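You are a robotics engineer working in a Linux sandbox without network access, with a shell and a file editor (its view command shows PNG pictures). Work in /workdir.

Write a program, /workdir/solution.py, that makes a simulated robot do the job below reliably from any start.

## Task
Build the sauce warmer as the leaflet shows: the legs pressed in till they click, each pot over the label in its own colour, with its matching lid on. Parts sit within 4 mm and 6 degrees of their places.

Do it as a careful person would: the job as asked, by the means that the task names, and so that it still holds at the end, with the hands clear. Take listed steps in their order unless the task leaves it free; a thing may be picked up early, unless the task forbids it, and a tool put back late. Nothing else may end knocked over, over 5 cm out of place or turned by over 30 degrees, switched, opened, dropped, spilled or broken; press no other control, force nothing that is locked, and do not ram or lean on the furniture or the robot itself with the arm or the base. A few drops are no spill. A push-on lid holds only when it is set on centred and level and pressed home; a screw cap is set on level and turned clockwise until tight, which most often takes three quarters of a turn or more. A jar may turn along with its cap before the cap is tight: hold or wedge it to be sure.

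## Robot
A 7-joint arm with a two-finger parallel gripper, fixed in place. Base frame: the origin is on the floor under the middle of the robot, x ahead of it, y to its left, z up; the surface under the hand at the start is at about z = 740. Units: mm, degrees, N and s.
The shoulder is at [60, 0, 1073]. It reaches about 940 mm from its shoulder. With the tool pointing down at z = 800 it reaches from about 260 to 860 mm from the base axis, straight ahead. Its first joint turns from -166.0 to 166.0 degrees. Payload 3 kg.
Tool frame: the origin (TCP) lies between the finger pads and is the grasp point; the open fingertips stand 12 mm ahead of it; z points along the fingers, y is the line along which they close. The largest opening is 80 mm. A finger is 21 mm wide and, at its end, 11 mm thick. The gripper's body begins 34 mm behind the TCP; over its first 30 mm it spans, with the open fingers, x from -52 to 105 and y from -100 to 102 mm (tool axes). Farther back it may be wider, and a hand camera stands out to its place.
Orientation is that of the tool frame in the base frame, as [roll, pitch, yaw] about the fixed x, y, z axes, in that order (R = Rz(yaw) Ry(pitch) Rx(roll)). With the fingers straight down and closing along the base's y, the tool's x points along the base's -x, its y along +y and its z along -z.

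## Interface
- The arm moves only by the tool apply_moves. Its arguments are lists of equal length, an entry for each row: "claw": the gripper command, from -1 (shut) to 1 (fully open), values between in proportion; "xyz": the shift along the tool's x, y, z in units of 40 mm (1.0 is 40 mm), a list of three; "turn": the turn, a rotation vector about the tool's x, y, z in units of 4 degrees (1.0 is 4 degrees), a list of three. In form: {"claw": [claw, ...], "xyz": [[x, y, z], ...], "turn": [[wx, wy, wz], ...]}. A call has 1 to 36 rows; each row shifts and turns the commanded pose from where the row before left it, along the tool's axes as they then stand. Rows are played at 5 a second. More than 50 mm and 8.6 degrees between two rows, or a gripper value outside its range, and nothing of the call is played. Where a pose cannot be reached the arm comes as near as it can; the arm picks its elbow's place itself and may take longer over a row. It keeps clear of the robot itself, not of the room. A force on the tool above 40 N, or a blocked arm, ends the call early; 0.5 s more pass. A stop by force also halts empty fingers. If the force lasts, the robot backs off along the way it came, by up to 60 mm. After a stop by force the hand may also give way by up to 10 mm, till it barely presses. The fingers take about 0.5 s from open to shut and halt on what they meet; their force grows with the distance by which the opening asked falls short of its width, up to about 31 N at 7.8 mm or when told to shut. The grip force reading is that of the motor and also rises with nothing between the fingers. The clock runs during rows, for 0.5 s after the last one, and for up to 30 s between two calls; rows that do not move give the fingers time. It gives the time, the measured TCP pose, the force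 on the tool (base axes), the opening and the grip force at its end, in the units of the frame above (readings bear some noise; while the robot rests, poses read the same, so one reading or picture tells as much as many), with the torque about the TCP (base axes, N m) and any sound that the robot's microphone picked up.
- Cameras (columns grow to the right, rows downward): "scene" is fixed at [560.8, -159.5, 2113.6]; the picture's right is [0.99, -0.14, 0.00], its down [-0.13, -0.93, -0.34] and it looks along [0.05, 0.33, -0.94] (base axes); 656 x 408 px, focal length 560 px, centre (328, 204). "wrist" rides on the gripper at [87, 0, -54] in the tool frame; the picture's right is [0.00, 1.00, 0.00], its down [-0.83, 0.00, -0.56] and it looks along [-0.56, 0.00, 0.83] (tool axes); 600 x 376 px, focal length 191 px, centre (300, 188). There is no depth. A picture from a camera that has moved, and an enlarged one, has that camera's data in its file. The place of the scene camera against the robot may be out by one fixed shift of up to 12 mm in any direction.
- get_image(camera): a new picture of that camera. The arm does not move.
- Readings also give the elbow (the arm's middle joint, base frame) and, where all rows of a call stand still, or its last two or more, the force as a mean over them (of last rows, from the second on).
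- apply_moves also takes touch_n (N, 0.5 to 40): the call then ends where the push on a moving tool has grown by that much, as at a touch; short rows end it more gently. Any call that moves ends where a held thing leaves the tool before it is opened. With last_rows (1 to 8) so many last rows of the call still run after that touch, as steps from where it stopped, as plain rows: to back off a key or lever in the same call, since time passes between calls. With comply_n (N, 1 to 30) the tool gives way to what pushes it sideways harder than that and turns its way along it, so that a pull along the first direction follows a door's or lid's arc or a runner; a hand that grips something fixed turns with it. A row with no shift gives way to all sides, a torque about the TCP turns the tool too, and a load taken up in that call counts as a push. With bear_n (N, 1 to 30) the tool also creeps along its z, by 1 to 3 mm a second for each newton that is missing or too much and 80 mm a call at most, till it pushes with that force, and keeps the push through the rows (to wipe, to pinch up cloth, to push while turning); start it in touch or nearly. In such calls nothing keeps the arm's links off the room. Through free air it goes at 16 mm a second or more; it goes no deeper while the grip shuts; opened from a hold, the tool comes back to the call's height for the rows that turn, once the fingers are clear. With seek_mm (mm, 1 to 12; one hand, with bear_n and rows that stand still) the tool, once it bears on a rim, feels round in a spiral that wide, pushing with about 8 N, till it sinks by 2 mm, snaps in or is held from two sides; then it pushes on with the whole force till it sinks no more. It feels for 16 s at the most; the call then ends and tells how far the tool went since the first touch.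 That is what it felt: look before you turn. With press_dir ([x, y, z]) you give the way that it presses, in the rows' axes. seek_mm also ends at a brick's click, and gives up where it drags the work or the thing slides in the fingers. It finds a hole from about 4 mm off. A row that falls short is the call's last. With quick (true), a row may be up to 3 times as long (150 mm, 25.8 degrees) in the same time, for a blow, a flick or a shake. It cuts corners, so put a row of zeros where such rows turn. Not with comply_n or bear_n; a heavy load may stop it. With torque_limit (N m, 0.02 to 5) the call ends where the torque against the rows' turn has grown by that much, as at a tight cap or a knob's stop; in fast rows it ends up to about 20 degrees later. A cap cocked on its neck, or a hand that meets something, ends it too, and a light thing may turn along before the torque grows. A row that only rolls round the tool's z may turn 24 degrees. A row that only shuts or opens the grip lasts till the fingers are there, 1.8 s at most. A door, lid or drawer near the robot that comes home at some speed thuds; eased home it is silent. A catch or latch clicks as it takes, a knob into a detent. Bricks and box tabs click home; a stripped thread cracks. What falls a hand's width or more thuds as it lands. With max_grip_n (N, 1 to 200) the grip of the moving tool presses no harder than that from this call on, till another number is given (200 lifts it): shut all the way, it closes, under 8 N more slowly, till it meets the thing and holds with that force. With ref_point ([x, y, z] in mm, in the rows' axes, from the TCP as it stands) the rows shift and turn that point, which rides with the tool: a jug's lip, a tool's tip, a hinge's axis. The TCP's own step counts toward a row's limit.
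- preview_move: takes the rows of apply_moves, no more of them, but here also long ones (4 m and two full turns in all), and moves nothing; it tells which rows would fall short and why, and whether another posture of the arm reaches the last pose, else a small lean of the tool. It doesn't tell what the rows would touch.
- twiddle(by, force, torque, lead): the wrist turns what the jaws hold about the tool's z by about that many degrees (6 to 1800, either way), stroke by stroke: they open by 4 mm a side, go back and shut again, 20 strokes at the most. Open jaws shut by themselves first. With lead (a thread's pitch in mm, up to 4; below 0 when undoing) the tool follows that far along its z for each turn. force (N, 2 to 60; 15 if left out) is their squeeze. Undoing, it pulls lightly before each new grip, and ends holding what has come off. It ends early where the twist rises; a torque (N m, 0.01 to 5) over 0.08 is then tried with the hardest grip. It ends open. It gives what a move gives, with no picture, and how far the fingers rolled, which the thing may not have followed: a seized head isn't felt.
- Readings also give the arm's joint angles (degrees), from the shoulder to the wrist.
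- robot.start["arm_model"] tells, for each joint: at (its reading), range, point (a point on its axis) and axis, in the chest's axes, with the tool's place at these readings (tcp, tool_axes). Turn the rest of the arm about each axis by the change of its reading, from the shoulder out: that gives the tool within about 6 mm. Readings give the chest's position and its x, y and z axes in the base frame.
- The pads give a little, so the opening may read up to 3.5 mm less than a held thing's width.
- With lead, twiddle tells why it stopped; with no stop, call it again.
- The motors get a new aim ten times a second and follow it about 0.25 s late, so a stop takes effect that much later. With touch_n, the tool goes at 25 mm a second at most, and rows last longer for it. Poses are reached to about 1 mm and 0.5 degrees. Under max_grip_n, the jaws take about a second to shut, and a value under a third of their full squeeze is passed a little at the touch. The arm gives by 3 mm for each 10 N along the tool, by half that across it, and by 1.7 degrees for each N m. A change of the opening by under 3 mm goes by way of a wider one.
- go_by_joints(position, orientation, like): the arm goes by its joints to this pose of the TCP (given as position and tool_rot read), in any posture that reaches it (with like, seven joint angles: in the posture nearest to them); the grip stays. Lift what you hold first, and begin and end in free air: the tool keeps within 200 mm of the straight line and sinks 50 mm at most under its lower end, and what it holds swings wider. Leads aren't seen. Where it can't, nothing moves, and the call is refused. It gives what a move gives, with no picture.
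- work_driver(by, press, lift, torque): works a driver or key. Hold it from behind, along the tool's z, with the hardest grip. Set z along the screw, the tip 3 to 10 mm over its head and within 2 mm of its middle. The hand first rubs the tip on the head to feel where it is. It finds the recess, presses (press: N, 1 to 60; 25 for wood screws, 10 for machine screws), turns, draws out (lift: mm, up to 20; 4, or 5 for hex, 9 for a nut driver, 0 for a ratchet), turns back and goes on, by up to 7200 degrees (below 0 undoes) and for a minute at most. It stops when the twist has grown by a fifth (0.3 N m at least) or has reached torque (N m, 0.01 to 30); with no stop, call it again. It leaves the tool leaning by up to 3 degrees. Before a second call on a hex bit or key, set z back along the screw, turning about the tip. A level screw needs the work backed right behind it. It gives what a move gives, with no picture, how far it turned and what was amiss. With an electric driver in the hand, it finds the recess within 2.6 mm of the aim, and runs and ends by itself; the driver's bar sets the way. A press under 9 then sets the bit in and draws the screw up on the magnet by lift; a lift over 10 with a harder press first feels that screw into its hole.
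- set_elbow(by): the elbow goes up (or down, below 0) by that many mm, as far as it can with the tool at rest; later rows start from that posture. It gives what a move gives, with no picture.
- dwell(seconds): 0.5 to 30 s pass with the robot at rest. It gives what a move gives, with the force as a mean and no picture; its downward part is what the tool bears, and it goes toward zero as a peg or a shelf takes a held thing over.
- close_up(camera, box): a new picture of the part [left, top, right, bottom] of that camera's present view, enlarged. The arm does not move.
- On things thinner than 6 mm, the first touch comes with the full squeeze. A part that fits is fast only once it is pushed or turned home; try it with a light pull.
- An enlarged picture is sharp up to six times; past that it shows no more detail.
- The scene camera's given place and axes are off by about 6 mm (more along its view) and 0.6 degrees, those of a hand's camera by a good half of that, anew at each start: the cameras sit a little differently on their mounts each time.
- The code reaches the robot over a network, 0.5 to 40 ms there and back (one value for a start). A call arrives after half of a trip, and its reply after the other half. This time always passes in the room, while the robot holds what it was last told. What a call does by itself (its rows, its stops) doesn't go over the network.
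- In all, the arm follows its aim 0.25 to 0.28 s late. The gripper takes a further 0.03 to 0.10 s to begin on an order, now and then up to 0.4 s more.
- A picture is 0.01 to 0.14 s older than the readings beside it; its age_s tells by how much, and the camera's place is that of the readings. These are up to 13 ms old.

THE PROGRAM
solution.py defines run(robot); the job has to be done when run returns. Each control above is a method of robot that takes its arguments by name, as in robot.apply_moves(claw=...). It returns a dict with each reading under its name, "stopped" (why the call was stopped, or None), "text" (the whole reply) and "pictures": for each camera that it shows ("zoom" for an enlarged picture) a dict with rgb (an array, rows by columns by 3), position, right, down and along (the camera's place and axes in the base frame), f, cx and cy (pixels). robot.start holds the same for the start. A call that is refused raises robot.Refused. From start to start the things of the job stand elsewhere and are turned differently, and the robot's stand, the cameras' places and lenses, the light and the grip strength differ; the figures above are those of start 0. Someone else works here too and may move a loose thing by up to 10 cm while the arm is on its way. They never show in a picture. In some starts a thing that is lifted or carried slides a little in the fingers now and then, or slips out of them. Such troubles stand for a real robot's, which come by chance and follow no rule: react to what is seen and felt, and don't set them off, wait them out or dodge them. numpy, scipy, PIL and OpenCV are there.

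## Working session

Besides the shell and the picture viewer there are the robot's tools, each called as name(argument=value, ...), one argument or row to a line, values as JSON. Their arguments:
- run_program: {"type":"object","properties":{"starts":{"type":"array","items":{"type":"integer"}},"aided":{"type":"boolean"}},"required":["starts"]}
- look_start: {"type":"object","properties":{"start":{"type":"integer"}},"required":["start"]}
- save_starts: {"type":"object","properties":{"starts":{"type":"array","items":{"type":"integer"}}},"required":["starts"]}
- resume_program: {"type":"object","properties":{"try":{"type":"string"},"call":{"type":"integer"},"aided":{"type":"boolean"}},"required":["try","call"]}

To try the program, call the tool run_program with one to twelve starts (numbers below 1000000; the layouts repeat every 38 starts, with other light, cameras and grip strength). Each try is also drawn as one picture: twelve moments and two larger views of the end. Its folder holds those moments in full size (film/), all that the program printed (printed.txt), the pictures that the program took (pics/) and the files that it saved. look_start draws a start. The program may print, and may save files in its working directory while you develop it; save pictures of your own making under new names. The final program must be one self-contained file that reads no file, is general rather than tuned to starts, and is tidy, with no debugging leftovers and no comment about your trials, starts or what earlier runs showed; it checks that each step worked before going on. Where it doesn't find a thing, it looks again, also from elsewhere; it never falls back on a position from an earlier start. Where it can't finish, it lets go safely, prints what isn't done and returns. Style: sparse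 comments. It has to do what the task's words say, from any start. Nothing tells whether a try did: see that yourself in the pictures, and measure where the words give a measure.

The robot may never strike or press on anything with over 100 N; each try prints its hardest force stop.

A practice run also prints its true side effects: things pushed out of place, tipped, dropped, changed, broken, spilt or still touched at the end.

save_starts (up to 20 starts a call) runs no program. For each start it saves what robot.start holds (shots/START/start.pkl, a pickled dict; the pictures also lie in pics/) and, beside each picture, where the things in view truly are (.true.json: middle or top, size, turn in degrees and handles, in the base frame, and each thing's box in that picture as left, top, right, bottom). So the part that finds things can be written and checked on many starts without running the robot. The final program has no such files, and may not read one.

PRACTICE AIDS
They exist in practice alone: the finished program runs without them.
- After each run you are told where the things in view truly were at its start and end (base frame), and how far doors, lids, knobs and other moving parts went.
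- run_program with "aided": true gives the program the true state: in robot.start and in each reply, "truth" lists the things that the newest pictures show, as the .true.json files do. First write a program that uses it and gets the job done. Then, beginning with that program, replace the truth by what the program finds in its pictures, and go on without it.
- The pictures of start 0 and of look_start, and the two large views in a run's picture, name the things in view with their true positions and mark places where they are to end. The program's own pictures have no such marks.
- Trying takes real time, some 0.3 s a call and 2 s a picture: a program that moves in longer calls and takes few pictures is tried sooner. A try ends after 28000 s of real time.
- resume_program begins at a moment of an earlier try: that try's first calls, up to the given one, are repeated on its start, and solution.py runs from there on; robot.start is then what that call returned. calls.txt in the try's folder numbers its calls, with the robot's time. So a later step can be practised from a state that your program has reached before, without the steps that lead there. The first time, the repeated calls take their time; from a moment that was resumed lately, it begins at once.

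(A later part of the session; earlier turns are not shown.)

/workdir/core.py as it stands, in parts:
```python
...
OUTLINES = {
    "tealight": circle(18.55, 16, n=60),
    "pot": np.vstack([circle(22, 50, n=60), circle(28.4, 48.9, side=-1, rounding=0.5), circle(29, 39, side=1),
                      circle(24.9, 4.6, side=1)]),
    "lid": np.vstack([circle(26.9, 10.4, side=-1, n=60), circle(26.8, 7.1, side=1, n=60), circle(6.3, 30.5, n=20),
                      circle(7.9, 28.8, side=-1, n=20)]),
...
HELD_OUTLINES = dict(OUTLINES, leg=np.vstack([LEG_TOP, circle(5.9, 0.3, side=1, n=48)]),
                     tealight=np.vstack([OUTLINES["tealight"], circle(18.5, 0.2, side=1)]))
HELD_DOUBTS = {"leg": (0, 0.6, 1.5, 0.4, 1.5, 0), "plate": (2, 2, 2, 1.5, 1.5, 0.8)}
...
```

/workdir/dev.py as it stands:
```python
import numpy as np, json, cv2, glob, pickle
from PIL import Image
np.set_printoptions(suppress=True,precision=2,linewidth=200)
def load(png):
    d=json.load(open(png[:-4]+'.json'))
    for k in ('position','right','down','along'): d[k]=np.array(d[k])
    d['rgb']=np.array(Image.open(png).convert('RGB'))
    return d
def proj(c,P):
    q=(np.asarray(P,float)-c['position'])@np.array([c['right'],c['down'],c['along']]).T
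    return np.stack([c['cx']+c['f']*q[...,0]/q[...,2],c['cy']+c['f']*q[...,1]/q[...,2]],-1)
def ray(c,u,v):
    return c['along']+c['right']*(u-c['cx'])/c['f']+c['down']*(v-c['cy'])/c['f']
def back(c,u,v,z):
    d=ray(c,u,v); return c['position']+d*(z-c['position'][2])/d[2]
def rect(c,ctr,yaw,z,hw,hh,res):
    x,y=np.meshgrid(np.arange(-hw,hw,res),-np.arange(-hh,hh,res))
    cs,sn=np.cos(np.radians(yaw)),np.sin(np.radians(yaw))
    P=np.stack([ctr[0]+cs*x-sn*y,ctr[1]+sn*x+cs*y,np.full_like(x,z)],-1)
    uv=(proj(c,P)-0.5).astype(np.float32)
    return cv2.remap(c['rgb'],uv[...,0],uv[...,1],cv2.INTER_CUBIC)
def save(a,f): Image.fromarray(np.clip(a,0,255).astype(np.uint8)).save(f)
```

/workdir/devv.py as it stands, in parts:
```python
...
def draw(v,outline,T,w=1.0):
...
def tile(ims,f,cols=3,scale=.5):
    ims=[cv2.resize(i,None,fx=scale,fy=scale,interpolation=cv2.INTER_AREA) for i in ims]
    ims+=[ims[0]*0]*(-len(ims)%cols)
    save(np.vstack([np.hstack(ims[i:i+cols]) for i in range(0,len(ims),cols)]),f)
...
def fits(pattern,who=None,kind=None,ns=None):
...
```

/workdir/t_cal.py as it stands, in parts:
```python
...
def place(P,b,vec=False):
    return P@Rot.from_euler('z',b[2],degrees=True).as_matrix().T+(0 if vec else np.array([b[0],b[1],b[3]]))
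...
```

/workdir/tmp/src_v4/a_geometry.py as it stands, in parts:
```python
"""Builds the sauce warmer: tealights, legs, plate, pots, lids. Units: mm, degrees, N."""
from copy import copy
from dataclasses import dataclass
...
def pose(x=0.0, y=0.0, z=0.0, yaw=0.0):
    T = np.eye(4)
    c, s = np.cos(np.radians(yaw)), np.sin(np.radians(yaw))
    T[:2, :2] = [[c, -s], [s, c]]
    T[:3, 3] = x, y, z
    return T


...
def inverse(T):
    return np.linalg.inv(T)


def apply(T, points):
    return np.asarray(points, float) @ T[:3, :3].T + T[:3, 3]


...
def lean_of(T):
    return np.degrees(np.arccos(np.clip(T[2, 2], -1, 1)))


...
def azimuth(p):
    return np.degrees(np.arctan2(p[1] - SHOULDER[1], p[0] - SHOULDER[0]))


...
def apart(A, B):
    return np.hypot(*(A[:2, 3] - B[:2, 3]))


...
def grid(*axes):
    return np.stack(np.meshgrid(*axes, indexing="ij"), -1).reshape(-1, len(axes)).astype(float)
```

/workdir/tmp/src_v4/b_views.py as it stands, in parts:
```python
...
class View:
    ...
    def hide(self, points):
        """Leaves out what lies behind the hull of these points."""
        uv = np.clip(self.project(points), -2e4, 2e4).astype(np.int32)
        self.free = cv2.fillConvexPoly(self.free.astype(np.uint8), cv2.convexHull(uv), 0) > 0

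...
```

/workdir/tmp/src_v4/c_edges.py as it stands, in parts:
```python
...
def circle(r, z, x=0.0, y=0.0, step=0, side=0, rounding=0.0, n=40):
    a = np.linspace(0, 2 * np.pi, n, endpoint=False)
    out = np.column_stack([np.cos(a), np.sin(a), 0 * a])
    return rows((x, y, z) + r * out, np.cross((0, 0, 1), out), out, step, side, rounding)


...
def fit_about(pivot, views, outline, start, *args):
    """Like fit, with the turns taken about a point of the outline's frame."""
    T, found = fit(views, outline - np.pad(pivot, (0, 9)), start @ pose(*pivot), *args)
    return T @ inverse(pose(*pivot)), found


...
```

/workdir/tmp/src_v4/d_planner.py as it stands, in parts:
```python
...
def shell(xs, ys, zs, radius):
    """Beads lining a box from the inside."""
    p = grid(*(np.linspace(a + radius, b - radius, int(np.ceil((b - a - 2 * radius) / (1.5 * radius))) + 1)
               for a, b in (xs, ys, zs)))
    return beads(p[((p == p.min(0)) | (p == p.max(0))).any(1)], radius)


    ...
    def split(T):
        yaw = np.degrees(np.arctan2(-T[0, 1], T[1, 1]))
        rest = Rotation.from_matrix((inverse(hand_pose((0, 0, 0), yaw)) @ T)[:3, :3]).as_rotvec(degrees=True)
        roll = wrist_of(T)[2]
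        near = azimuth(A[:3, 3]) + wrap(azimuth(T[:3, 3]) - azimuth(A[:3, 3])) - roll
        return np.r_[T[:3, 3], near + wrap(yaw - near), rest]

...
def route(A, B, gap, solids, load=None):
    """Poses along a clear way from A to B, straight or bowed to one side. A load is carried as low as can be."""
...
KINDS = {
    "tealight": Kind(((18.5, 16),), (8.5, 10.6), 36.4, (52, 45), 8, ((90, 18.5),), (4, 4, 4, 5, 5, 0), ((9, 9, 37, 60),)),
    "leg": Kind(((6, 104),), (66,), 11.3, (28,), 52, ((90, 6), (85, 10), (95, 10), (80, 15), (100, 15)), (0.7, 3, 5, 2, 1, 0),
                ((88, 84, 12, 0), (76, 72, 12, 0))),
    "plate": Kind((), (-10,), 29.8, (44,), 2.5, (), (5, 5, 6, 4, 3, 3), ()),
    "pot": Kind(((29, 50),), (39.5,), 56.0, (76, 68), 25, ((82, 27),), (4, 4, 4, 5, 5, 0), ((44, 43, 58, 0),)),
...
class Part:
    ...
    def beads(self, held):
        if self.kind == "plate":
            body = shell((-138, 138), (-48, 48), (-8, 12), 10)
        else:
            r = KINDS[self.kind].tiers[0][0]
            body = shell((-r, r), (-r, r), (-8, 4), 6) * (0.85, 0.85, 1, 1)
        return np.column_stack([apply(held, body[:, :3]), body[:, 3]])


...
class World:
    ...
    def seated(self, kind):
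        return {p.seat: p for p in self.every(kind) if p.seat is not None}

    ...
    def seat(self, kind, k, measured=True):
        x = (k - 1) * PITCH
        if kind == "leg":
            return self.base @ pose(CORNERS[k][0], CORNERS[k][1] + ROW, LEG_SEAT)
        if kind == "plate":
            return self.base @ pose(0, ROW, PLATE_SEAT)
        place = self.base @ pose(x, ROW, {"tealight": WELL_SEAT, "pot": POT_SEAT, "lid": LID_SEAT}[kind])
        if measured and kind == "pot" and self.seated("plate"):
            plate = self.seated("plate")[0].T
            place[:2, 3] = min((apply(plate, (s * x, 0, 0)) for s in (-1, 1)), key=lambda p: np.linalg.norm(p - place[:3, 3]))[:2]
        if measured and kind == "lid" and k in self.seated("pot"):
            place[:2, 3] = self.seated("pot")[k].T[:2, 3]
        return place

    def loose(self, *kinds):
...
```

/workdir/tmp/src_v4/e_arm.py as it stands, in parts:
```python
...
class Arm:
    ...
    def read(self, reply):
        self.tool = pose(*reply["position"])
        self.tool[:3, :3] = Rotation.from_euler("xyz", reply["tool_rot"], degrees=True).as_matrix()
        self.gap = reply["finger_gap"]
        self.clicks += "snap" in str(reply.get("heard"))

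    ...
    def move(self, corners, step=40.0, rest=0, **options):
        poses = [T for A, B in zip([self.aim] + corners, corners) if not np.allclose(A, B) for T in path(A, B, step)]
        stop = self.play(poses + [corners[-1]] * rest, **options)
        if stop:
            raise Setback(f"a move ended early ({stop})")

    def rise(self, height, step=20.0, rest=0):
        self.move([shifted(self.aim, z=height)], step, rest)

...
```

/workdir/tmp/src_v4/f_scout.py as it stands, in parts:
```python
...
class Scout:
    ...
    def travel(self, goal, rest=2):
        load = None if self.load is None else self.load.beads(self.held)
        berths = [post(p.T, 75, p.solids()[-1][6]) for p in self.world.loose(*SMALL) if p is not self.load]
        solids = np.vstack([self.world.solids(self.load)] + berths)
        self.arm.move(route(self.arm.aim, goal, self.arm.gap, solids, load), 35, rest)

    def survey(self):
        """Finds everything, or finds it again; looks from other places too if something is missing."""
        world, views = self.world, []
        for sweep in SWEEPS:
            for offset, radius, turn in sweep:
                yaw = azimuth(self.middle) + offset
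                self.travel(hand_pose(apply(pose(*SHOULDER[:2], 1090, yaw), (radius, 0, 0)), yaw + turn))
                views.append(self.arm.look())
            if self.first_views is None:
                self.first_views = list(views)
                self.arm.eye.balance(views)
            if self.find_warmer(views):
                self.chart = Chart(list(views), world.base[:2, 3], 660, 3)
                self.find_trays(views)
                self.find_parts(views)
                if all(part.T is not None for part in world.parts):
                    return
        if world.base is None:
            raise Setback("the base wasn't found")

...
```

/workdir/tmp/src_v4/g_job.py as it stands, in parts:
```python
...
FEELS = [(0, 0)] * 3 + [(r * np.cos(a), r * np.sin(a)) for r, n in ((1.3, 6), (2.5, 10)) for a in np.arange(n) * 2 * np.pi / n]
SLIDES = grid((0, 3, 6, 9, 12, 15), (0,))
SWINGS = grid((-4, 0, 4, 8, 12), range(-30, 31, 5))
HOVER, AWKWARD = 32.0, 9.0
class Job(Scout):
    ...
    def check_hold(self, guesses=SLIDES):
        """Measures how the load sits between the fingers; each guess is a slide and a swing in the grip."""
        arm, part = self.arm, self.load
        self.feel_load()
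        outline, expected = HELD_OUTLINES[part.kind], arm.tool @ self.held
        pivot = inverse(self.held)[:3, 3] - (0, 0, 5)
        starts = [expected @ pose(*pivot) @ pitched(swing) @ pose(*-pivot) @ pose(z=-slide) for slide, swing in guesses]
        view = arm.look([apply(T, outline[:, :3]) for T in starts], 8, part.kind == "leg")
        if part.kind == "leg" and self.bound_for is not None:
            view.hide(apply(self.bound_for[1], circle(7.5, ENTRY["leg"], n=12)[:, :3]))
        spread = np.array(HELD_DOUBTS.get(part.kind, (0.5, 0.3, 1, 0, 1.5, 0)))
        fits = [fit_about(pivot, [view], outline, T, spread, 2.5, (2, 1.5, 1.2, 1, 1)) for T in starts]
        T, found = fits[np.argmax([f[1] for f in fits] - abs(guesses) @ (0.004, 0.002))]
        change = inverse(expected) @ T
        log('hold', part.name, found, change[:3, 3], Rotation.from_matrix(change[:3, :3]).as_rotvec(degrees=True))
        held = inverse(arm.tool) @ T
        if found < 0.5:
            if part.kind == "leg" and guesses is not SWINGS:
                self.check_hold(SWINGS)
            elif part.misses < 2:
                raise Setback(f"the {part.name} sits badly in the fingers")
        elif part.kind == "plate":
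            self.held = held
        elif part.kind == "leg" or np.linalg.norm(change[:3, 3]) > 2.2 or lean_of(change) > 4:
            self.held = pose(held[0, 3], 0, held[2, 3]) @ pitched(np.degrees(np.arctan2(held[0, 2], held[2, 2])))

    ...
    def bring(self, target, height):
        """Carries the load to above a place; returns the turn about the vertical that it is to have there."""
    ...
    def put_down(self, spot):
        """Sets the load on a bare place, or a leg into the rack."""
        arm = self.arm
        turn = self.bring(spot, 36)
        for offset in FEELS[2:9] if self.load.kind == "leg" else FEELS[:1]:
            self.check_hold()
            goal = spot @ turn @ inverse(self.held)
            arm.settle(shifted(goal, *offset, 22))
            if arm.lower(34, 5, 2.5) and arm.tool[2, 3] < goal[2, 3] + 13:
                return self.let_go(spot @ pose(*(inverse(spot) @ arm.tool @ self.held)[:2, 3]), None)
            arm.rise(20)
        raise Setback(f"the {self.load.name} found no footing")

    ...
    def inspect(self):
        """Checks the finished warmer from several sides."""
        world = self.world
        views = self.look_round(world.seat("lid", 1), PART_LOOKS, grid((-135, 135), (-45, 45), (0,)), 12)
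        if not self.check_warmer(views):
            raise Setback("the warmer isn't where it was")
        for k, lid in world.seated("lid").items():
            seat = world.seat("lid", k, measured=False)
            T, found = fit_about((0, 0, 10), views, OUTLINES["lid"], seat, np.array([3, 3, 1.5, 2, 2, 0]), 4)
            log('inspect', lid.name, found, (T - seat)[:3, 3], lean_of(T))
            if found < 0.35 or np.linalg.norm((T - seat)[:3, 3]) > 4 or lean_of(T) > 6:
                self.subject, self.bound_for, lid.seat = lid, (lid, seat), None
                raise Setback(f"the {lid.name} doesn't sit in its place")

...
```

resume_program(
  try="029_start40",
  call=319,
)

```text
start 40: the program ran to its end; ended at 443 s after 6 calls; force stops 0; side effects: none; picture: runs/030_start40/film.png
truly, at the start (base frame, mm): slate base middle [522.0, 351.0, 751.0], turned -52.0 degrees; warmer plate middle [258.0, 586.0, 758.0], turned 39.0 degrees; tealight middle [837.0, 180.0, 752.0], turned -143.0 degrees; red sauce pot middle [929.0, 67.0, 765.0], turned 47.0 degrees; red pot lid middle [533.0, 140.0, 755.0], turned 2.0 degrees; tealight middle [389.0, 216.0, 748.0], turned 136.0 degrees; black sauce pot middle [686.0, 390.0, 765.0], turned -167.0 degrees; black pot lid middle [709.0, 4.0, 759.0], turned 44.0 degrees; tealight middle [845.0, -34.0, 748.0], turned -101.0 degrees; pink sauce pot middle [452.0, 180.0, 765.0], turned -139.0 degrees; pink pot lid middle [754.0, 192.0, 759.0], turned 42.0 degrees; warmer leg middle [257.0, 443.0, 800.0], turned 129.0 degrees; warmer leg middle [304.0, 481.0, 800.0], turned 129.0 degrees; warmer leg middle [351.0, 519.0, 800.0], turned 129.0 degrees; warmer leg middle [397.0, 556.0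, 800.0], turned 129.0 degrees
truly, at the end (base frame, mm): slate base middle [522.0, 351.0, 751.0], turned -52.0 degrees; warmer plate middle [529.0, 356.0, 842.0], turned -52.0 degrees; tealight middle [577.0, 290.0, 767.0], turned -121.0 degrees; red sauce pot middle [479.0, 420.0, 832.0], turned 90.0 degrees; red pot lid middle [480.0, 419.0, 865.0], turned 30.0 degrees; black sauce pot middle [529.0, 356.0, 832.0], turned -159.0 degrees; black pot lid middle [530.0, 356.0, 865.0], turned 83.0 degrees; pink sauce pot middle [581.0, 290.0, 832.0], turned -127.0 degrees; pink pot lid middle [581.0, 290.0, 865.0], turned 54.0 degrees; warmer leg middle [426.0, 434.0, 800.0], turned 113.0 degrees; warmer leg middle [577.0, 238.0, 800.0], turned 92.0 degrees; warmer leg middle [631.0, 279.0, 800.0], turned 97.0 degrees; green pot tray middle [750.0, 106.0, 747.0], turned -45.0 degrees
start 433.9 [711.1, -39.4, 1093.0] [179.8, -0.1, 176.2] [123.8, -35.5, -111.2, 89.9, -33.4, 78.0, 20.0] [243.5, -127.7, 1315.3] None t: 433.9 | position: [711.1, -39.4, 1093.0] | tool_rot: [179.8, -0.1, 176.2] | ft_force: [-0.2, -0.3, -0.5] | mean force: [-0.26, 0.1, 0.2] | wrist_torque: [0.0
up 435.8 [710.9, -39.3, 1093.2] [179.8, 0.0, 176.2] [160.0, -18.6, -160.8, 91.6, -6.1, 71.0, 4.1] [233.9, -33.3, 1350.2] None t: 435.8 | position: [710.9, -39.3, 1093.2] | tool_rot: [179.8, 0.0, 176.2] | ft_force: [-0.6, -0.7, -0.3] | wrist_torque: [0.01, -0.01, -0.01] | finger_gap: 79
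up 436.6 [710.9, -39.5, 1092.9] [179.8, -0.1, 176.2] [159.9, -18.6, -160.7, 91.6, -6.2, 71.0, 4.1] [233.9, -33.3, 1350.2] None t: 436.6 | position: [710.9, -39.5, 1092.9] | tool_rot: [179.8, -0.1, 176.2] | ft_force: [0.5, 0.4, 0.0] | wrist_torque: [-0.02, 0.0, -0.03] | finger_gap: 79.9 | 
rest 437.4 [710.9, -39.5, 1092.9] [179.8, -0.1, 176.2] [159.9, -18.6, -160.7, 91.6, -6.2, 71.0, 4.1] [233.9, -33.3, 1350.2] None t: 437.4 | position: [710.9, -39.5, 1092.9] | tool_rot: [179.8, -0.1, 176.2] | ft_force: [-0.3, -1.0, 0.6] | mean force: [0.18, 0.01, 0.0] | wrist_torque: [-0.0
joints 442.7 [710.4, -39.2, 1093.0] [179.8, -0.1, 176.4] [-3.5, 17.6, 0.0, 91.7, 0.2, 70.8, 0.1] [233.8, -10.4, 1350.8] None t: 442.7 | position: [710.4, -39.2, 1093.0] | tool_rot: [179.8, -0.1, 176.4] | ft_force: [0.5, -0.7, -0.2] | wrist_torque: [0.02, 0.0, 0.01] | finger_gap: 79.9 | 
rest 443.4 [710.4, -39.3, 1093.4] [179.7, 0.0, 176.3] [-3.5, 17.5, 0.0, 91.8, 0.3, 70.7, 0.0] [233.8, -10.4, 1350.8] None t: 443.4 | position: [710.4, -39.3, 1093.4] | tool_rot: [179.7, 0.0, 176.3] | ft_force: [-0.1, -0.6, 0.1] | mean force: [-0.17, -0.23, -0.23] | wrist_torque: [-
```

```bash
cd /workdir && cat devv.py && python3 - <<'E'
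from devv import *
import glob
for d in sorted(glob.glob('runs/029_*')):
    F=[f for f in fits(d,'fit_about') if len(f['V'])>=2 and len(f['outline'])==len(OUTLINES['lid'])]
    for f in F[-3:]:
        s=f['start']@inverse(pose(0,0,10)); row=[]
        for sp,se in (([3,3,1.5,2,2,0],4),([3,3,1.5,2,2,0],0),([3,3,0,0,0,0],3),([2,2,1,1,1,0],0)):
            T,fo=fit_about((0,0,10),f['V'],OUTLINES['lid'],s,np.array(sp,float),se)
            row.append(f"{fo:.2f} {np.hypot(*(T-s)[:2,3]):.1f} {(T-s)[2,3]:4.1f} {lean_of(T):.1f}")
        print(d[-8:],' | '.join(row))
E
```

```text
from dev import load,save,np,glob,json
import core
from core import *
CAM=np.eye(4); CAM[:3]=np.column_stack([[0,1,0],[-.8290,0,-.5592],[-.5592,0,.8290],[87,0,-54]])
def view(f,eye,gap=80):
    d=load(f); G=np.eye(4); G[:3]=np.column_stack([d[k] for k in ("right","down","along","position")])
    return View(d,eye,G@inverse(CAM),gap)
def draw(v,outline,T,w=1.0):
    im=np.clip(v.raw,0,255).astype(np.uint8).copy(); S=2
    im=cv2.resize(im,None,fx=S,fy=S,interpolation=cv2.INTER_CUBIC)
    s=Scan(v,outline,T,w)
    if len(s.points):
        o,wt=s.edges()
        fo=facing(outline,apply(inverse(T),v.camera()[:3,3])); rd=np.array([fo[np.flatnonzero((fo[:,:3]==p).all(1))][:,11].max() for p in s.points])
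        for uv,oo,ww in zip(s.uv+s.across*(rd/(s.across**2).sum(1))[:,None],o,wt):
            cv2.circle(im,tuple(((uv*S-.5)*8).astype(int)),10,(0,255,0) if ww>.5 and abs(oo)<.5 else (255,255,0) if ww>0.05 and abs(oo)<.5 else (255,0,0),-1,cv2.LINE_AA,3)
    return im
def tile(ims,f,cols=3,scale=.5):
    ims=[cv2.resize(i,None,fx=scale,fy=scale,interpolation=cv2.INTER_AREA) for i in ims]
    ims+=[ims[0]*0]*(-len(ims)%cols)
    save(np.vstack([np.hstack(ims[i:i+cols]) for i in range(0,len(ims),cols)]),f)
import pickle
def fits(pattern,who=None,kind=None,ns=None):
    for d in sorted(glob.glob(pattern)):
        try: F=pickle.load(open(d+'/fits.pkl','rb'))
        except FileNotFoundError: continue
        files=[f for f in sorted(glob.glob(d+'/pics/*.png'),key=lambda f:int(f.split('/')[-1].split('_')[0])) if not f.split('/')[-1].startswith('000_') and 'scene' not in f]
        for f in F:
            if who and f['who']!=who or kind and f['kind']!=kind or ns and f['n'] not in ns: continue
            eye=Eye(); eye.mount,eye.gain=f['mount'],f['gain']
            f['V']=[View(load(files[i]),eye,t,g) for i,t,g in f['views']]; f['run']=d; f['files']=[files[i] for i,t,g in f['views']]
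            yield f
Still running in the background as job /tmp/bash_jobs.1000/efe1385e4f22 (pid 2972).
```

```bash
cd /workdir && sed -i 's/^def fits(pattern,who=None,kind=None,ns=None):/def fits(pattern,who=None,kind=None,ns=None,only=None):/; s/            if who and f\[.who.\]!=who or/            if only and not only(f) or who and f["who"]!=who or/' devv.py && timeout 300 python3 - <<'E'
from devv import *
import glob
for d in sorted(glob.glob('runs/029_*')):
    for f in fits(d,'fit_about',only=lambda f:len(f['views'])>=2 and len(f['outline'])==len(OUTLINES['lid'])):
        s=f['start']@inverse(pose(0,0,10)); row=[]
        for sp,se in (([3,3,1.5,2,2,0],4),([3,3,1.5,2,2,0],0),([3,3,0,0,0,0],3),([2,2,1,1,1,0],0)):
            T,fo=fit_about((0,0,10),f['V'],OUTLINES['lid'],s,np.array(sp,float),se)
            row.append(f"{fo:.2f} {np.hypot(*(T-s)[:2,3]):.1f} {(T-s)[2,3]:4.1f} {lean_of(T):.1f}")
        print(d[-8:],' | '.join(row))
E
```

```text
start100 0.57 1.1  1.6 4.4 | 0.57 1.5  3.0 4.7 | 0.57 1.1  0.0 0.0 | 0.55 1.3  2.8 4.2
start100 0.72 0.2 -0.3 1.1 | 0.73 0.2 -0.2 1.0 | 0.69 0.4  0.0 0.0 | 0.73 0.2 -0.2 0.9
start100 0.77 1.9 -0.4 0.3 | 0.76 1.8 -0.4 0.4 | 0.75 1.6  0.0 0.0 | 0.76 1.8 -0.4 0.3
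start107 0.81 2.8 -0.3 0.3 | 0.81 2.6 -0.7 0.4 | 0.81 2.8  0.0 0.0 | 0.80 2.6 -0.7 0.4
start107 0.72 3.7 -0.2 0.9 | 0.72 3.5 -0.3 1.8 | 0.72 3.6  0.0 0.0 | 0.77 3.4 -0.2 1.4
start107 0.73 3.9 -0.6 1.1 | 0.51 1.7  1.0 3.9 | 0.77 3.6  0.0 0.0 | 0.50 1.6  1.1 3.4
_start37 0.60 0.5  1.7 4.2 | 0.62 0.5  1.2 1.8 | 0.67 1.5  0.0 0.0 | 0.64 0.6  1.0 1.4
_start37 0.66 2.4 -0.4 0.8 | 0.67 2.1 -1.0 0.7 | 0.62 2.5  0.0 0.0 | 0.68 2.0 -0.9 0.6
_start37 0.70 2.6 -0.9 0.5 | 0.62 2.1  0.8 0.8 | 0.68 2.3  0.0 0.0 | 0.61 2.1  0.8 0.7
_start40 0.64 3.7  0.2 1.2 | 0.60 3.8  0.9 4.2 | 0.62 3.6  0.0 0.0 | 0.55 3.3 -0.2 2.7
_start40 0.68 1.4  0.2 1.3 | 0.67 1.6 -0.4 0.9 | 0.66 1.5  0.0 0.0 | 0.67 1.5  0.1 0.9
_start40 0.60 3.9 -0.8 0.3 | 0.46 1.5  1.5 2.5 | 0.57 3.4  0.0 0.0 | 0.57 1.5  1.8 0.9
_start58 0.74 2.4 -0.6 0.6 | 0.70 1.6  0.3 0.9 | 0.71 2.1  0.0 0.0 | 0.71 1.7  0.3 0.9
_start58 0.76 3.0 -0.3 1.2 | 0.71 3.0 -0.8 1.6 | 0.71 2.9  0.0 0.0 | 0.72 3.0 -0.7 1.2
_start58 0.81 2.0 -0.5 0.3 | 0.81 2.0 -0.4 0.3 | 0.78 1.9  0.0 0.0 | 0.81 2.0 -0.4 0.3
_start59 0.61 1.8  1.8 4.0 | 0.64 1.6  1.7 4.4 | 0.72 1.0  0.0 0.0 | 0.64 1.5  1.5 4.0
_start59 0.72 1.2 -0.7 1.0 | 0.76 1.2 -0.6 0.6 | 0.73 1.3  0.0 0.0 | 0.75 1.2 -0.6 0.6
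_start59 0.75 1.2 -0.9 0.4 | 0.75 1.2 -0.9 0.4 | 0.68 1.0  0.0 0.0 | 0.75 1.2 -0.8 0.3
_start96 0.57 3.3 -1.1 0.7 | 0.55 1.7  1.1 2.1 | 0.61 2.7  0.0 0.0 | 0.55 1.7  1.0 1.8
_start96 0.61 1.3 -1.0 1.5 | 0.61 1.0 -0.7 1.5 | 0.60 0.8  0.0 0.0 | 0.63 1.0 -0.7 1.3
_start96 0.67 2.8 -0.8 0.4 | 0.47 1.3 -0.1 3.8 | 0.67 2.1  0.0 0.0 | 0.54 1.3  0.2 2.1
```

```bash
cd /workdir && cat > t_end.py <<'E'
import pickle,glob,sys,numpy as np
np.set_printoptions(suppress=True,precision=1,linewidth=200)
for d in sorted(glob.glob(f'runs/{sys.argv[1]}*')):
    try: C=pickle.load(open(d+'/calls.pkl','rb'))
    except FileNotFoundError: continue
    last={}; first=None
    for n,_,_,r in C:
        for t in r.get('truth') or []:
            last[t['name']]=t
            if t['name']=='slate base' and first is None: first=t
    if 'slate base' not in last: continue
    b=last['slate base']; a=np.radians(b['yaw']); R=np.array([[np.cos(a),np.sin(a)],[-np.sin(a),np.cos(a)]])
    row=[]
    for k,t in last.items():
        if 'plate' in k or 'pot' in k and 'tray' not in k:
            p=R@(np.array(t['centre'][:2])-b['centre'][:2]); p[0]=(p[0]+41.1)%82.2-41.1; p[1]=abs(p[1])-8.4
            row.append((k.split()[-1][:2]+k[0],p))
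    print(d[-9:],'base moved',np.subtract(b['centre'],first['centre'])[:2],' '.join(f'{k}{p}' for k,p in sorted(row,key=lambda r:r[0])))
E
python3 t_end.py 029; grep -h -E "calibrated|warmer [01]|pin plate" runs/029_start107/log.txt | cut -c1-140 | tail -12
```

```text
_start100 base moved [-1.  0.] lib[-0.2  1.5] lip[1.1 1.5] lir[-0.   1.5] plw[1.2 1.5] pob[0.5 0.8] pop[1.8 0.8] por[0.7 2.2]
_start107 base moved [-1.  0.] lib[ 2.1 -1.4] lip[ 3.2 -1.8] lir[2.2 0.6] plw[ 0.5 -0.4] pob[ 1.3 -0.9] pop[ 1.8 -2.1] por[1.4 1.2]
9_start37 base moved [0. 0.] lib[-1.6  0.1] lip[-0.4  2.9] lir[-0.   1.5] plw[0.5 0.8] pob[-0.9  0.8] pop[-0.4  2.9] por[-0.   1.5]
9_start40 base moved [-1.  0.] lib[0.8 2.4] lip[2.8 1.3] lir[3.4 1.2] plw[1. 1.] pob[0.2 1.6] pop[2.  1.9] por[2.6 1.8]
9_start42 base moved [0. 0.] lib[  2.7 134.4] lip[-20.1 133.7] lir[-24.9 130.9] plw[-34.7  11.4] pob[ 23.9 207.3] pop[-12.  104.7] por[40.3 62.3]
9_start58 base moved [0. 0.] lib[-1.7  1.7] lip[-0.3  1.6] lir[0.1 1.8] plw[-0.1  0.1] pob[-1.7  1.7] pop[-0.3  1.6] por[-0.9  1.5]
9_start59 base moved [0. 0.] lib[ 0.7 -0.6] lip[-0.2  1.5] lir[0.2 0.1] plw[-0.7  0.8] pob[0.  0.1] pop[-0.9  0.8] por[0.2 0.1]
9_start96 base moved [0. 0.] lib[0.9 0.5] lip[1.9 1.4] lir[1.  2.2] plw[0.9 0.5] pob[0.9 0.5] pop[1.9 1.4] por[1.  2.2]
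[91 125s] warmer 0.92 [-0.14  0.26] -0.01
[109 149s] warmer 0.88 [-0.15  0.66] 0.03
[124 170s] warmer 0.97 [-0.04 -0.44] -0.03
[139 189s] warmer 0.95 [0.22 0.28] -0.00
[146 199s] pin plate 1.00 [196.96 738.1  756.  ] [ 0.03 -0.42] 39.79
[150 206s] pin plate 0.91 [196.88 738.3  756.  ] [-0.08  0.2 ] 39.81
[156 214s] warmer 0.93 [ 0.06 -0.1 ] -0.03
[163 224s] pin plate 0.88 [443.1 484.4 840. ] [-0.53  0.82] -57.62
[174 241s] warmer 0.99 [0.27 0.12] 0.07
[191 270s] warmer 0.94 [-0.32 -0.75] -0.42
[208 299s] warmer 0.72 [-0.77 -0.25] 0.00
[280 398s] warmer 0.92 [0.13 0.55] 0.24
```

```bash
cd /workdir && python3 - <<'E'
import pickle
C=pickle.load(open('runs/029_start107/calls.pkl','rb'))
for t in C[-1][3]['truth']: print(t)
E
grep -E "calibrated|pin (red|black|pink)|set (red|black|pink|plate)|pressed .* lid|inspect|hold (red|black|pink|plate)" runs/029_start107/log.txt | cut -c1-130 | tail -50
```

```text
{'name': 'slate base', 'centre': [451.0, 488.0, 751.0], 'size': [290.0, 127.0, 22.0], 'yaw': 123.0, 'tilt': 0, 'foot_top_z': [740.0, 762.0]}
{'name': 'warmer plate', 'centre': [444.0, 484.0, 842.0], 'size': [270.0, 90.0, 5.0], 'yaw': -58.0, 'tilt': 0, 'foot_top_z': [840.0, 845.0]}
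{'name': 'red sauce pot', 'centre': [487.0, 415.0, 832.0], 'size': [58.0, 58.0, 50.0], 'yaw': 57.0, 'tilt': 0, 'foot_top_z': [807.0, 857.0]}
{'name': 'red pot lid', 'centre': [487.0, 416.0, 865.0], 'size': [53.0, 53.0, 30.0], 'yaw': 152.0, 'tilt': 0, 'foot_top_z': [850.0, 880.0]}
{'name': 'tealight', 'centre': [399.0, 553.0, 764.0], 'size': [37.0, 37.0, 16.0], 'yaw': 144.0, 'tilt': 0, 'foot_top_z': [756.0, 772.0]}
{'name': 'black sauce pot', 'centre': [444.0, 485.0, 832.0], 'size': [58.0, 58.0, 50.0], 'yaw': -147.0, 'tilt': 0, 'foot_top_z': [807.0, 857.0]}
{'name': 'black pot lid', 'centre': [444.0, 486.0, 865.0], 'size': [53.0, 53.0, 30.0], 'yaw': -90.0, 'tilt': 0, 'foot_top_z': [850.0, 880.0]}
{'name': 'tealight', 'centre': [489.0, 414.0, 764.0], 'size': [37.0, 37.0, 16.0], 'yaw': -2.0, 'tilt': 0, 'foot_top_z': [756.0, 772.0]}
{'name': 'pink sauce pot', 'centre': [400.0, 555.0, 832.0], 'size': [58.0, 58.0, 50.0], 'yaw': -101.0, 'tilt': 0, 'foot_top_z': [807.0, 857.0]}
{'name': 'pink pot lid', 'centre': [399.0, 556.0, 865.0], 'size': [53.0, 53.0, 30.0], 'yaw': 173.0, 'tilt': 0, 'foot_top_z': [850.0, 880.0]}
{'name': 'warmer leg', 'centre': [540.0, 397.0, 800.0], 'size': [12.0, 12.0, 104.0], 'yaw': 92.0, 'tilt': 0, 'foot_top_z': [748.0, 852.0]}
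{'name': 'warmer leg', 'centre': [482.0, 360.0, 800.0], 'size': [12.0, 12.0, 104.0], 'yaw': 97.0, 'tilt': 0, 'foot_top_z': [748.0, 852.0]}
{'name': 'warmer leg', 'centre': [406.0, 606.0, 800.0], 'size': [12.0, 12.0, 104.0], 'yaw': 118.0, 'tilt': 0, 'foot_top_z': [748.0, 852.0]}
{'name': 'warmer leg', 'centre': [349.0, 569.0, 800.0], 'size': [12.0, 12.0, 104.0], 'yaw': 123.0, 'tilt': 0, 'foot_top_z': [748.0, 852.0]}
{'name': 'warmer leaflet', 'centre': [647.0, 722.0, 873.0], 'size': [420.0, 193.0, 265.0], 'yaw': -46.0, 'tilt': 0, 'foot_top_z': [740.0, 1005.0]}
{'name': 'green leg tray', 'centre': [220.0, 711.0, 753.0], 'size': [240.0, 320.0, 26.0], 'yaw': -50.0, 'tilt': 0, 'foot_top_z': [740.0, 766.0]}
[24 36s] calibrated 0.97 [-2.75 -0.54 -3.4  -0.12 -0.13 -0.23] [450.7 488.1 762. ] 122.61
[155 214s] hold plate 0.93 [-0.64 -1.52  0.04] [ 0.02  0.03 -0.04]
[160 220s] set plate True [-0.54  0.5   0.17] False
[165 229s] pin red pot 0.88 [840.82 383.2  740.  ] [-0.85 -0.27] 0.00
[168 233s] pin red pot 0.86 [840.99 383.22 740.  ] [0.17 0.03] 0.00
[173 241s] hold red pot 0.86 [-2.82 -0.68  1.28] [ 0.    2.62 -0.  ]
[176 247s] set red pot True [-0.7  -0.29  1.07] False
[179 250s] pin red pot 0.88 [485.46 414.89 807.  ] [-1.65 -0.09] -147.39
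[181 256s] pin black pot 0.85 [771.76 226.07 744.  ] [-0.69  0.17] 0.00
[185 260s] pin black pot 0.77 [771.64 225.64 744.  ] [-0.12 -0.43] 0.00
[190 270s] hold black pot 0.80 [0.83 0.4  0.21] [-0.   -0.32  0.  ]
[193 276s] set black pot True [ 0.24 -0.13 -0.1 ] False
[196 279s] pin black pot 0.78 [443.  484.7 807. ] [0.22 1.04] 52.19
[198 284s] pin pink pot 0.98 [697.89  39.41 740.  ] [0.3  0.26] 0.00
[202 289s] pin pink pot 0.92 [697.93  39.43 740.  ] [0.04 0.02] 0.00
[207 299s] hold pink pot 0.89 [0.01 0.81 0.32] [-0.   -0.06 -0.  ]
[211 306s] set pink pot True [-0.14  0.36 -0.4 ] False
[214 309s] pin pink pot 0.83 [398.73 554.18 807.  ] [-0.54  0.79] 32.19
[216 313s] pin red lid 0.93 [741.43 325.37 744.  ] [-0.27 -0.29] 0.00
[220 318s] pin red lid 0.79 [741.4  325.48 744.  ] [-0.03  0.11] 0.00
[225 326s] hold red lid 0.76 [-0.27  0.64  0.3 ] [-0.    0.16 -0.  ]
[226 326s] pin red pot 0.73 [485.62 414.77 807.  ] [0.99 0.93] -147.81
[229 330s] set red lid True [0.68 0.02 0.1 ] False
[230 332s] pressed red lid [1.38 0.32 0.  ] False
[233 336s] pin red lid 0.80 [486.49 415.68 850.  ] [0.87 0.91] 42.19
[235 338s] pin black lid 0.80 [387.45 344.64 740.  ] [-3.38 -0.34] 0.00
[237 339s] pin black lid 0.88 [387.5  344.69 740.  ] [0.05 0.06] 0.00
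[242 345s] pin black lid 0.79 [387.04 344.21 740.  ] [-0.46 -0.48] 0.00
[247 353s] hold black lid 0.80 [0.46 0.76 0.53] [ 0.    0.41 -0.  ]
[248 353s] pin black pot 0.62 [443.09 484.8  807.  ] [0.09 0.1 ] 52.19
[250 356s] set black lid True [ 0.03  0.71 -0.3 ] False
[251 358s] pressed black lid [ 0.23  1.01 -0.4 ] False
[254 361s] pin black lid 0.79 [442.84 486.37 850.  ] [-0.16  1.67] 47.19
[256 365s] pin pink lid 0.89 [670.89 254.82 744.  ] [ 0.27 -0.02] 0.00
[260 369s] pin pink lid 0.86 [670.76 254.79 744.  ] [-0.13 -0.03] 0.00
[265 378s] hold pink lid 0.90 [0.37 0.9  0.09] [ 0.   -0.37  0.  ]
[266 378s] pin pink pot 0.71 [398.62 554.18 807.  ] [-0.11  0.  ] 32.19
[270 384s] set pink lid True [-0.07  0.    0.  ] False
[271 386s] pressed pink lid [0.13 0.4  0.  ] False
[274 389s] pin pink lid 0.77 [398.34 555.51 850.  ] [-0.38  1.33] 62.19
[280 398s] inspect red lid 0.81 [-0.72  2.69 -0.29] 0.29
[280 398s] inspect black lid 0.72 [-0.44  3.69 -0.23] 0.85
[280 398s] inspect pink lid 0.73 [-1.38  3.7  -0.58] 1.13
PIVOT WORKS (x_piv.py, run 025): vertical hand, TCP at s=90..94 from foot, z=floor+13.3, max_grip_n=1 (6 rows), arc radius s-4 about foot, ends 6-8deg from upright; then max_grip_n=200. Leg 0.75N. Leg tray is loose (can be dragged). Fit on wood only 0.47-0.59, z biased.
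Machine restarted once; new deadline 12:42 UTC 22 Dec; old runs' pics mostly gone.
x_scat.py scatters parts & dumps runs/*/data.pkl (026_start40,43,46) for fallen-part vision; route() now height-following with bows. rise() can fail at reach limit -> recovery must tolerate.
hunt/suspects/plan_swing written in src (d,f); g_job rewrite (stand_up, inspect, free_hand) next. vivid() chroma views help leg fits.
```

```bash
cd /workdir && python3 - <<'E'
import re
def sub(f,a,b,n=1):
    s=open(f).read(); assert s.count(a)>=1,(f,a); open(f,'w').write(s.replace(a,b) if n==0 else s.replace(a,b,n))
f='src/e_arm.py'
sub(f,'''        self.gap = reply["finger_gap"]
''','''        self.gap, self.swivel = reply["finger_gap"], abs(reply["joint angles"][2])
''')
sub(f,'''    def rise(self''','''    def lift_elbow(self):
        """The elbow wanders sideways as the arm works; this brings it back up."""
        if 12 < self.swivel < 85:
            self.read(self.robot.set_elbow(by=200))

    def unwind(self):
        """Takes the plain posture again. Needs free air."""
        if self.swivel > 60:
            angles = Rotation.from_matrix(self.aim[:3, :3]).as_euler("xyz", degrees=True)
            with suppress(self.robot.Refused):
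                self.read(self.robot.go_by_joints(position=self.aim[:3, 3].tolist(), orientation=angles.tolist(),
                                                  like=[azimuth(self.aim[:3, 3]), 0, 0, 120, 0, 60, 0]))

    def rise(self''')
sub('src/a_geometry.py','from copy import copy','from contextlib import suppress\nfrom copy import copy')
f='src/f_scout.py'
sub(f,'''        self.arm.move(route(''','''        self.arm.lift_elbow()
        self.arm.move(route(''')
sub(f,'''yaw + turn))
''','''yaw + turn))
                if not views:
                    self.arm.unwind()
''')
f='src/d_planner.py'
sub(f,'''        if measured and kind == "pot" and self.seated("plate"):
            plate = self.seated("plate")[0].T
            place[:2, 3] = min((apply(plate, (s * x, 0, 0)) for s in (-1, 1)), key=lambda p: np.linalg.norm(p - place[:3, 3]))[:2]
        if measured and kind == "lid" and k in self.seated("pot"):
            place[:2, 3] = self.seated("pot")[k].T[:2, 3]
        return place
''','''        if measured and kind == "pot" and self.seated("plate"):
            holes = [self.seated("plate")[0].T @ pose(s * x) for s in (-1, 1)]
            place[:2, 3] = (place + min(holes, key=lambda hole: apart(hole, place)))[:2, 3] / 2
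        if measured and kind == "lid" and k in self.seated("pot"):
            place[:2, 3] = (place + self.seated("pot")[k].T)[:2, 3] / 2
        return place
''')
sub(f,'''            r = KINDS[self.kind].tiers[0][0]
            body = shell((-r, r), (-r, r), (-8, 4), 6) * (0.85, 0.85, 1, 1)
''','''            r, slide = KINDS[self.kind].tiers[0][0], 22 if self.kind == "leg" else 8
            body = shell((-r, r), (-r, r), (-slide, 12 - slide), 6) * (0.85, 0.85, 1, 1)
''')
f='src/g_job.py'
sub(f,'''SLIDES = grid((0, 3, 6, 9, 12, 15), (0,))
SWINGS = grid((-4, 0, 4, 8, 12), range(-30, 31, 5))''','''SLIDES = grid(range(0, 28, 3), (0,))
SWINGS = grid(range(-4, 25, 4), range(-30, 31, 5))''')
sub(f,'''        outline, expected = HELD''','''        guesses = guesses[guesses[:, 0] < (28 if part.kind == "leg" else 16)]
        outline, expected = HELD''')
sub(f,'''if part.kind == "leg" and guesses is not SWINGS:''','''if part.kind == "leg" and not guesses[:, 1].any():''')
sub(f,'''turn = self.bring(spot, 36)''','''turn = self.bring(spot, 50 if self.load.kind == "leg" else 36)''')
sub(f,'''np.linalg.norm((T - seat)[:3, 3]) > 4 or lean_of(T) > 6''','''apart(T, seat) > 5 or T[2, 3] > seat[2, 3] + 3.5 or lean_of(T) > 6''')
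E
python3 build.py devlog.py && cat hd.py t_h3.py | head -70
```

```text
from devv import *
def samples(pattern='runs/028_*'):
    for d in sorted(glob.glob(pattern)):
        try: D=pickle.load(open(d+'/data.pkl','rb'))
        except FileNotFoundError: continue
        C={c[0]:c for c in pickle.load(open(d+'/calls.pkl','rb'))}
        files=[f for f in sorted(glob.glob(d+'/pics/*.png'),key=lambda f:int(f.split('/')[-1].split('_')[0])) if not f.split('/')[-1].startswith('000_') and 'scene' not in f]
        for s in D:
            eye=Eye(); eye.mount,eye.gain=s['mount'],s['gain']
            s['V']=[View(load(files[i]),eye,t,g) for i,t,g in s['views']]; s['run']=d
            # truth in the tool frame, averaged over the four looks
            P=[];tl=[]
            for m,v in zip((7,5,3,1),s['V']):
                T=[t for t in C[s['n']-m][3]['truth'] if t['name']=='warmer leg']
                if not T: continue
                t=min(T,key=lambda t:np.linalg.norm(np.array(t['centre'])-v.tool[:3,3])); P.append(apply(inverse(v.tool),t['centre'])); tl.append(t['tilt'])
            s['true']=np.mean(P,0) if P else np.full(3,np.nan); s['tilt']=np.mean(tl) if tl else np.nan
            yield s
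if __name__=='__main__':
    np.set_printoptions(suppress=True,precision=1,linewidth=200)
    ims=[]
    for i,s in enumerate(samples()):
        print(i,s['run'][5:],s['n'],'pitch %.0f'%np.degrees(np.arctan2(s['held'][0,2],-s['held'][2,2])),'true-held',s['true']-apply(s['held'],(0,0,52)),'tilt',s['tilt'])
        if i%4==1 and len(ims)<12:
            v=s['V'][0]; im=draw(v,core.ALL_ROUND['leg'],v.tool@s['held']); ims.append(im[:,400:800])
    tile(ims,'tmp/h.png',6,.65)
from hd import *
import sys,time
from t_h2 import in_hand,pitch
np.set_printoptions(suppress=True,precision=1,linewidth=200)
LEG=np.vstack([circle(5.9,0.3,side=1,n=48),circle(5.9,91.3,step=-1,side=1,n=40),flanks(3.6,94,98.5,2),flanks(3.3,100.2,103,4,.5),circle(1.3,104,side=-1,n=12)])
def measure(V,held,hyps,spread=(0,.6,1.5,.4,1.5,0)):
    pivot=inverse(held)[:3,3]
    return [fit_about(pivot,V,LEG,pitched(p)@held@pose(z=-d),np.array(spread),2.5,(1.5,1.2,1)) for d,p in hyps]
if __name__=='__main__':
  for i,s in enumerate(samples()):
    out=[]; t0=time.time()
    if s['tilt']>30: continue
    wide=s['tilt']>4
    hyps=[(d,p) for d in (range(-8,21,4)) for p in (range(-30,31,5) if wide else (0,))]
    for use in ((0,),(0,1),(1,2)):
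        F=measure([in_hand(s['V'][k],s['seat']) for k in use],s['held'],hyps)
        T,f=max(F,key=lambda f:f[1]); foot=T[:3,3]
        rival=max([g for U,g in F if np.linalg.norm(apply(U,[(0,0,0),(0,0,92)])-apply(T,[(0,0,0),(0,0,92)]),axis=1).max()>2.5],default=0)
        e=apply(T,(0,0,52))-s['true']
        out.append('%.2f/%.2f %s %4.1f'%(f,rival,e,abs(pitch(T)-pitch(s['held']))-s['tilt']))
    print(i,'t%2.0f'%s['tilt'],' | '.join(out),flush=True)
```

```bash
cd /workdir && cat x_resume.py x_drop.py && timeout 300 python3 - <<'E'
from devv import *
np.set_printoptions(suppress=True,precision=2,linewidth=200)
f=next(fits('runs/029_start42','fit_about',ns=[121])); v=f['V'][0]
C={c[0]:c for c in pickle.load(open('runs/029_start42/calls.pkl','rb'))}
exp0=f['start']; outline=HELD_OUTLINES['leg']; pivot=outline[0,:3]-f['outline'][0,:3]; expected=exp0@inverse(pose(*pivot))
v.hide(apply(pose(380.3,290.6,748), circle(7.5, 14, n=12)[:, :3]))
for slide in range(0,28,3):
    T,fo=fit_about(pivot,[v],outline,expected@pose(z=-slide),np.array(HELD_DOUBTS['leg']),2.5,(2,1.5,1.2,1,1)); print(slide,round(fo,2),(inverse(expected)@T)[:3,3],lean_of(T))
    if slide==21: im=draw(v,outline,T)
tile([im],'tmp/h.png',1,.8)
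E
```

```text
def _job(robot):
    r=robot.get_image(camera='wrist'); s=robot.get_image(camera='scene')
    st=dict(robot.r.start); st['pictures']=dict(r['pictures'],**s['pictures']); robot.start=st
    return Job(robot)

# drops chosen parts on purpose, to practise the recovery
_bring=Job.bring
def _bring2(j,target,height):
    p=j.load; w=j.world; a=j.arm
    if not hasattr(j,'rng'): j.rng=np.random.default_rng(int(abs(w.base[0,3])*1000)); j.todo=list(DROPS)
    rng=j.rng; kind=p.kind
    if kind in j.todo and rng.uniform()<(1 if len([1 for k in j.remaining() if k[0]==kind])<=j.todo.count(kind) else .5) and p.T is not None and j.bound_for and j.bound_for[0] is p:
        S=w.solids(p)
        for _ in range(600):
            u=rng.uniform(0.1,.9); xy=p.T[:3,3]*(1-u)+target[:3,3]*u+rng.normal(0,40+_/8,3)
            spot=pose(*xy[:2],900); spot[2,3]=w.floor(spot)
            tilt={'leg':rng.uniform(8,20),'lid':rng.uniform(85,100),'plate':0}.get(kind,rng.uniform(60,72))
            T=spot@pose(0,0,{'leg':10,'lid':75,'plate':40}.get(kind,34),rng.uniform(0,360))@pitched(tilt)@inverse(j.held)
            room=min([distance(spot[:3,3],s) for s in S if s[6]>spot[2,3]+1])
            ok=j.chart.score([("wood+green+slate+pale",TABLE,annulus(0,110),1.0)],*xy[:2],0)
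            z=T[:3,2]; c,st,_=wrist_of(T)
            if room>(25 if kind!='plate' else 0) and ok>.85 and strain(T)<1 and st<670 and clearance(T[None],70,S,p.beads(j.held))[0]>8 and (kind in('leg','plate') or abs(z@unit(np.cross((0,0,1),c-SHOULDER)))>.6*np.hypot(*z[:2]) and T[2,0]>0): break
        else: log('no spot',kind); return _bring(j,target,height)
        j.todo.remove(kind)
        j.travel(shifted(T,z=60)); a.move([T],10,2); a.open_to(j.grip.width+22); a.rise(60,20,3); a.open_to(0); log('LAID',p.name,spot[:3,3])
        raise Setback('dropped on purpose')
    return _bring(j,target,height)
Job.bring=_bring2
DROPS=['leg','leg']; STEPS=STEPS[:7]; Job.inspect=lambda j:None
0 0.37 [-4.61 -1.27 -2.3 ] 3.629824982944864
3 0.42 [-2.99 -1.37 -6.39] 2.353367635630652
6 0.44 [-4.1  -1.48 -6.76] 3.178771722806892
9 0.27 [-1.71 -1.34 -8.95] 1.9333942906463328
12 0.49 [ -2.96  -1.47 -11.48] 2.4520864747134703
15 0.44 [ -2.35  -1.44 -13.28] 1.9809738736830773
18 0.77 [ -0.22  -0.78 -20.19] 0.9430583662571419
21 0.85 [ -1.61  -0.27 -20.55] 1.3531405440259259
24 0.82 [ -1.71   0.43 -20.59] 1.2776957403948868
27 0.49 [ -1.28   0.44 -23.04] 0.9532534376626902
```

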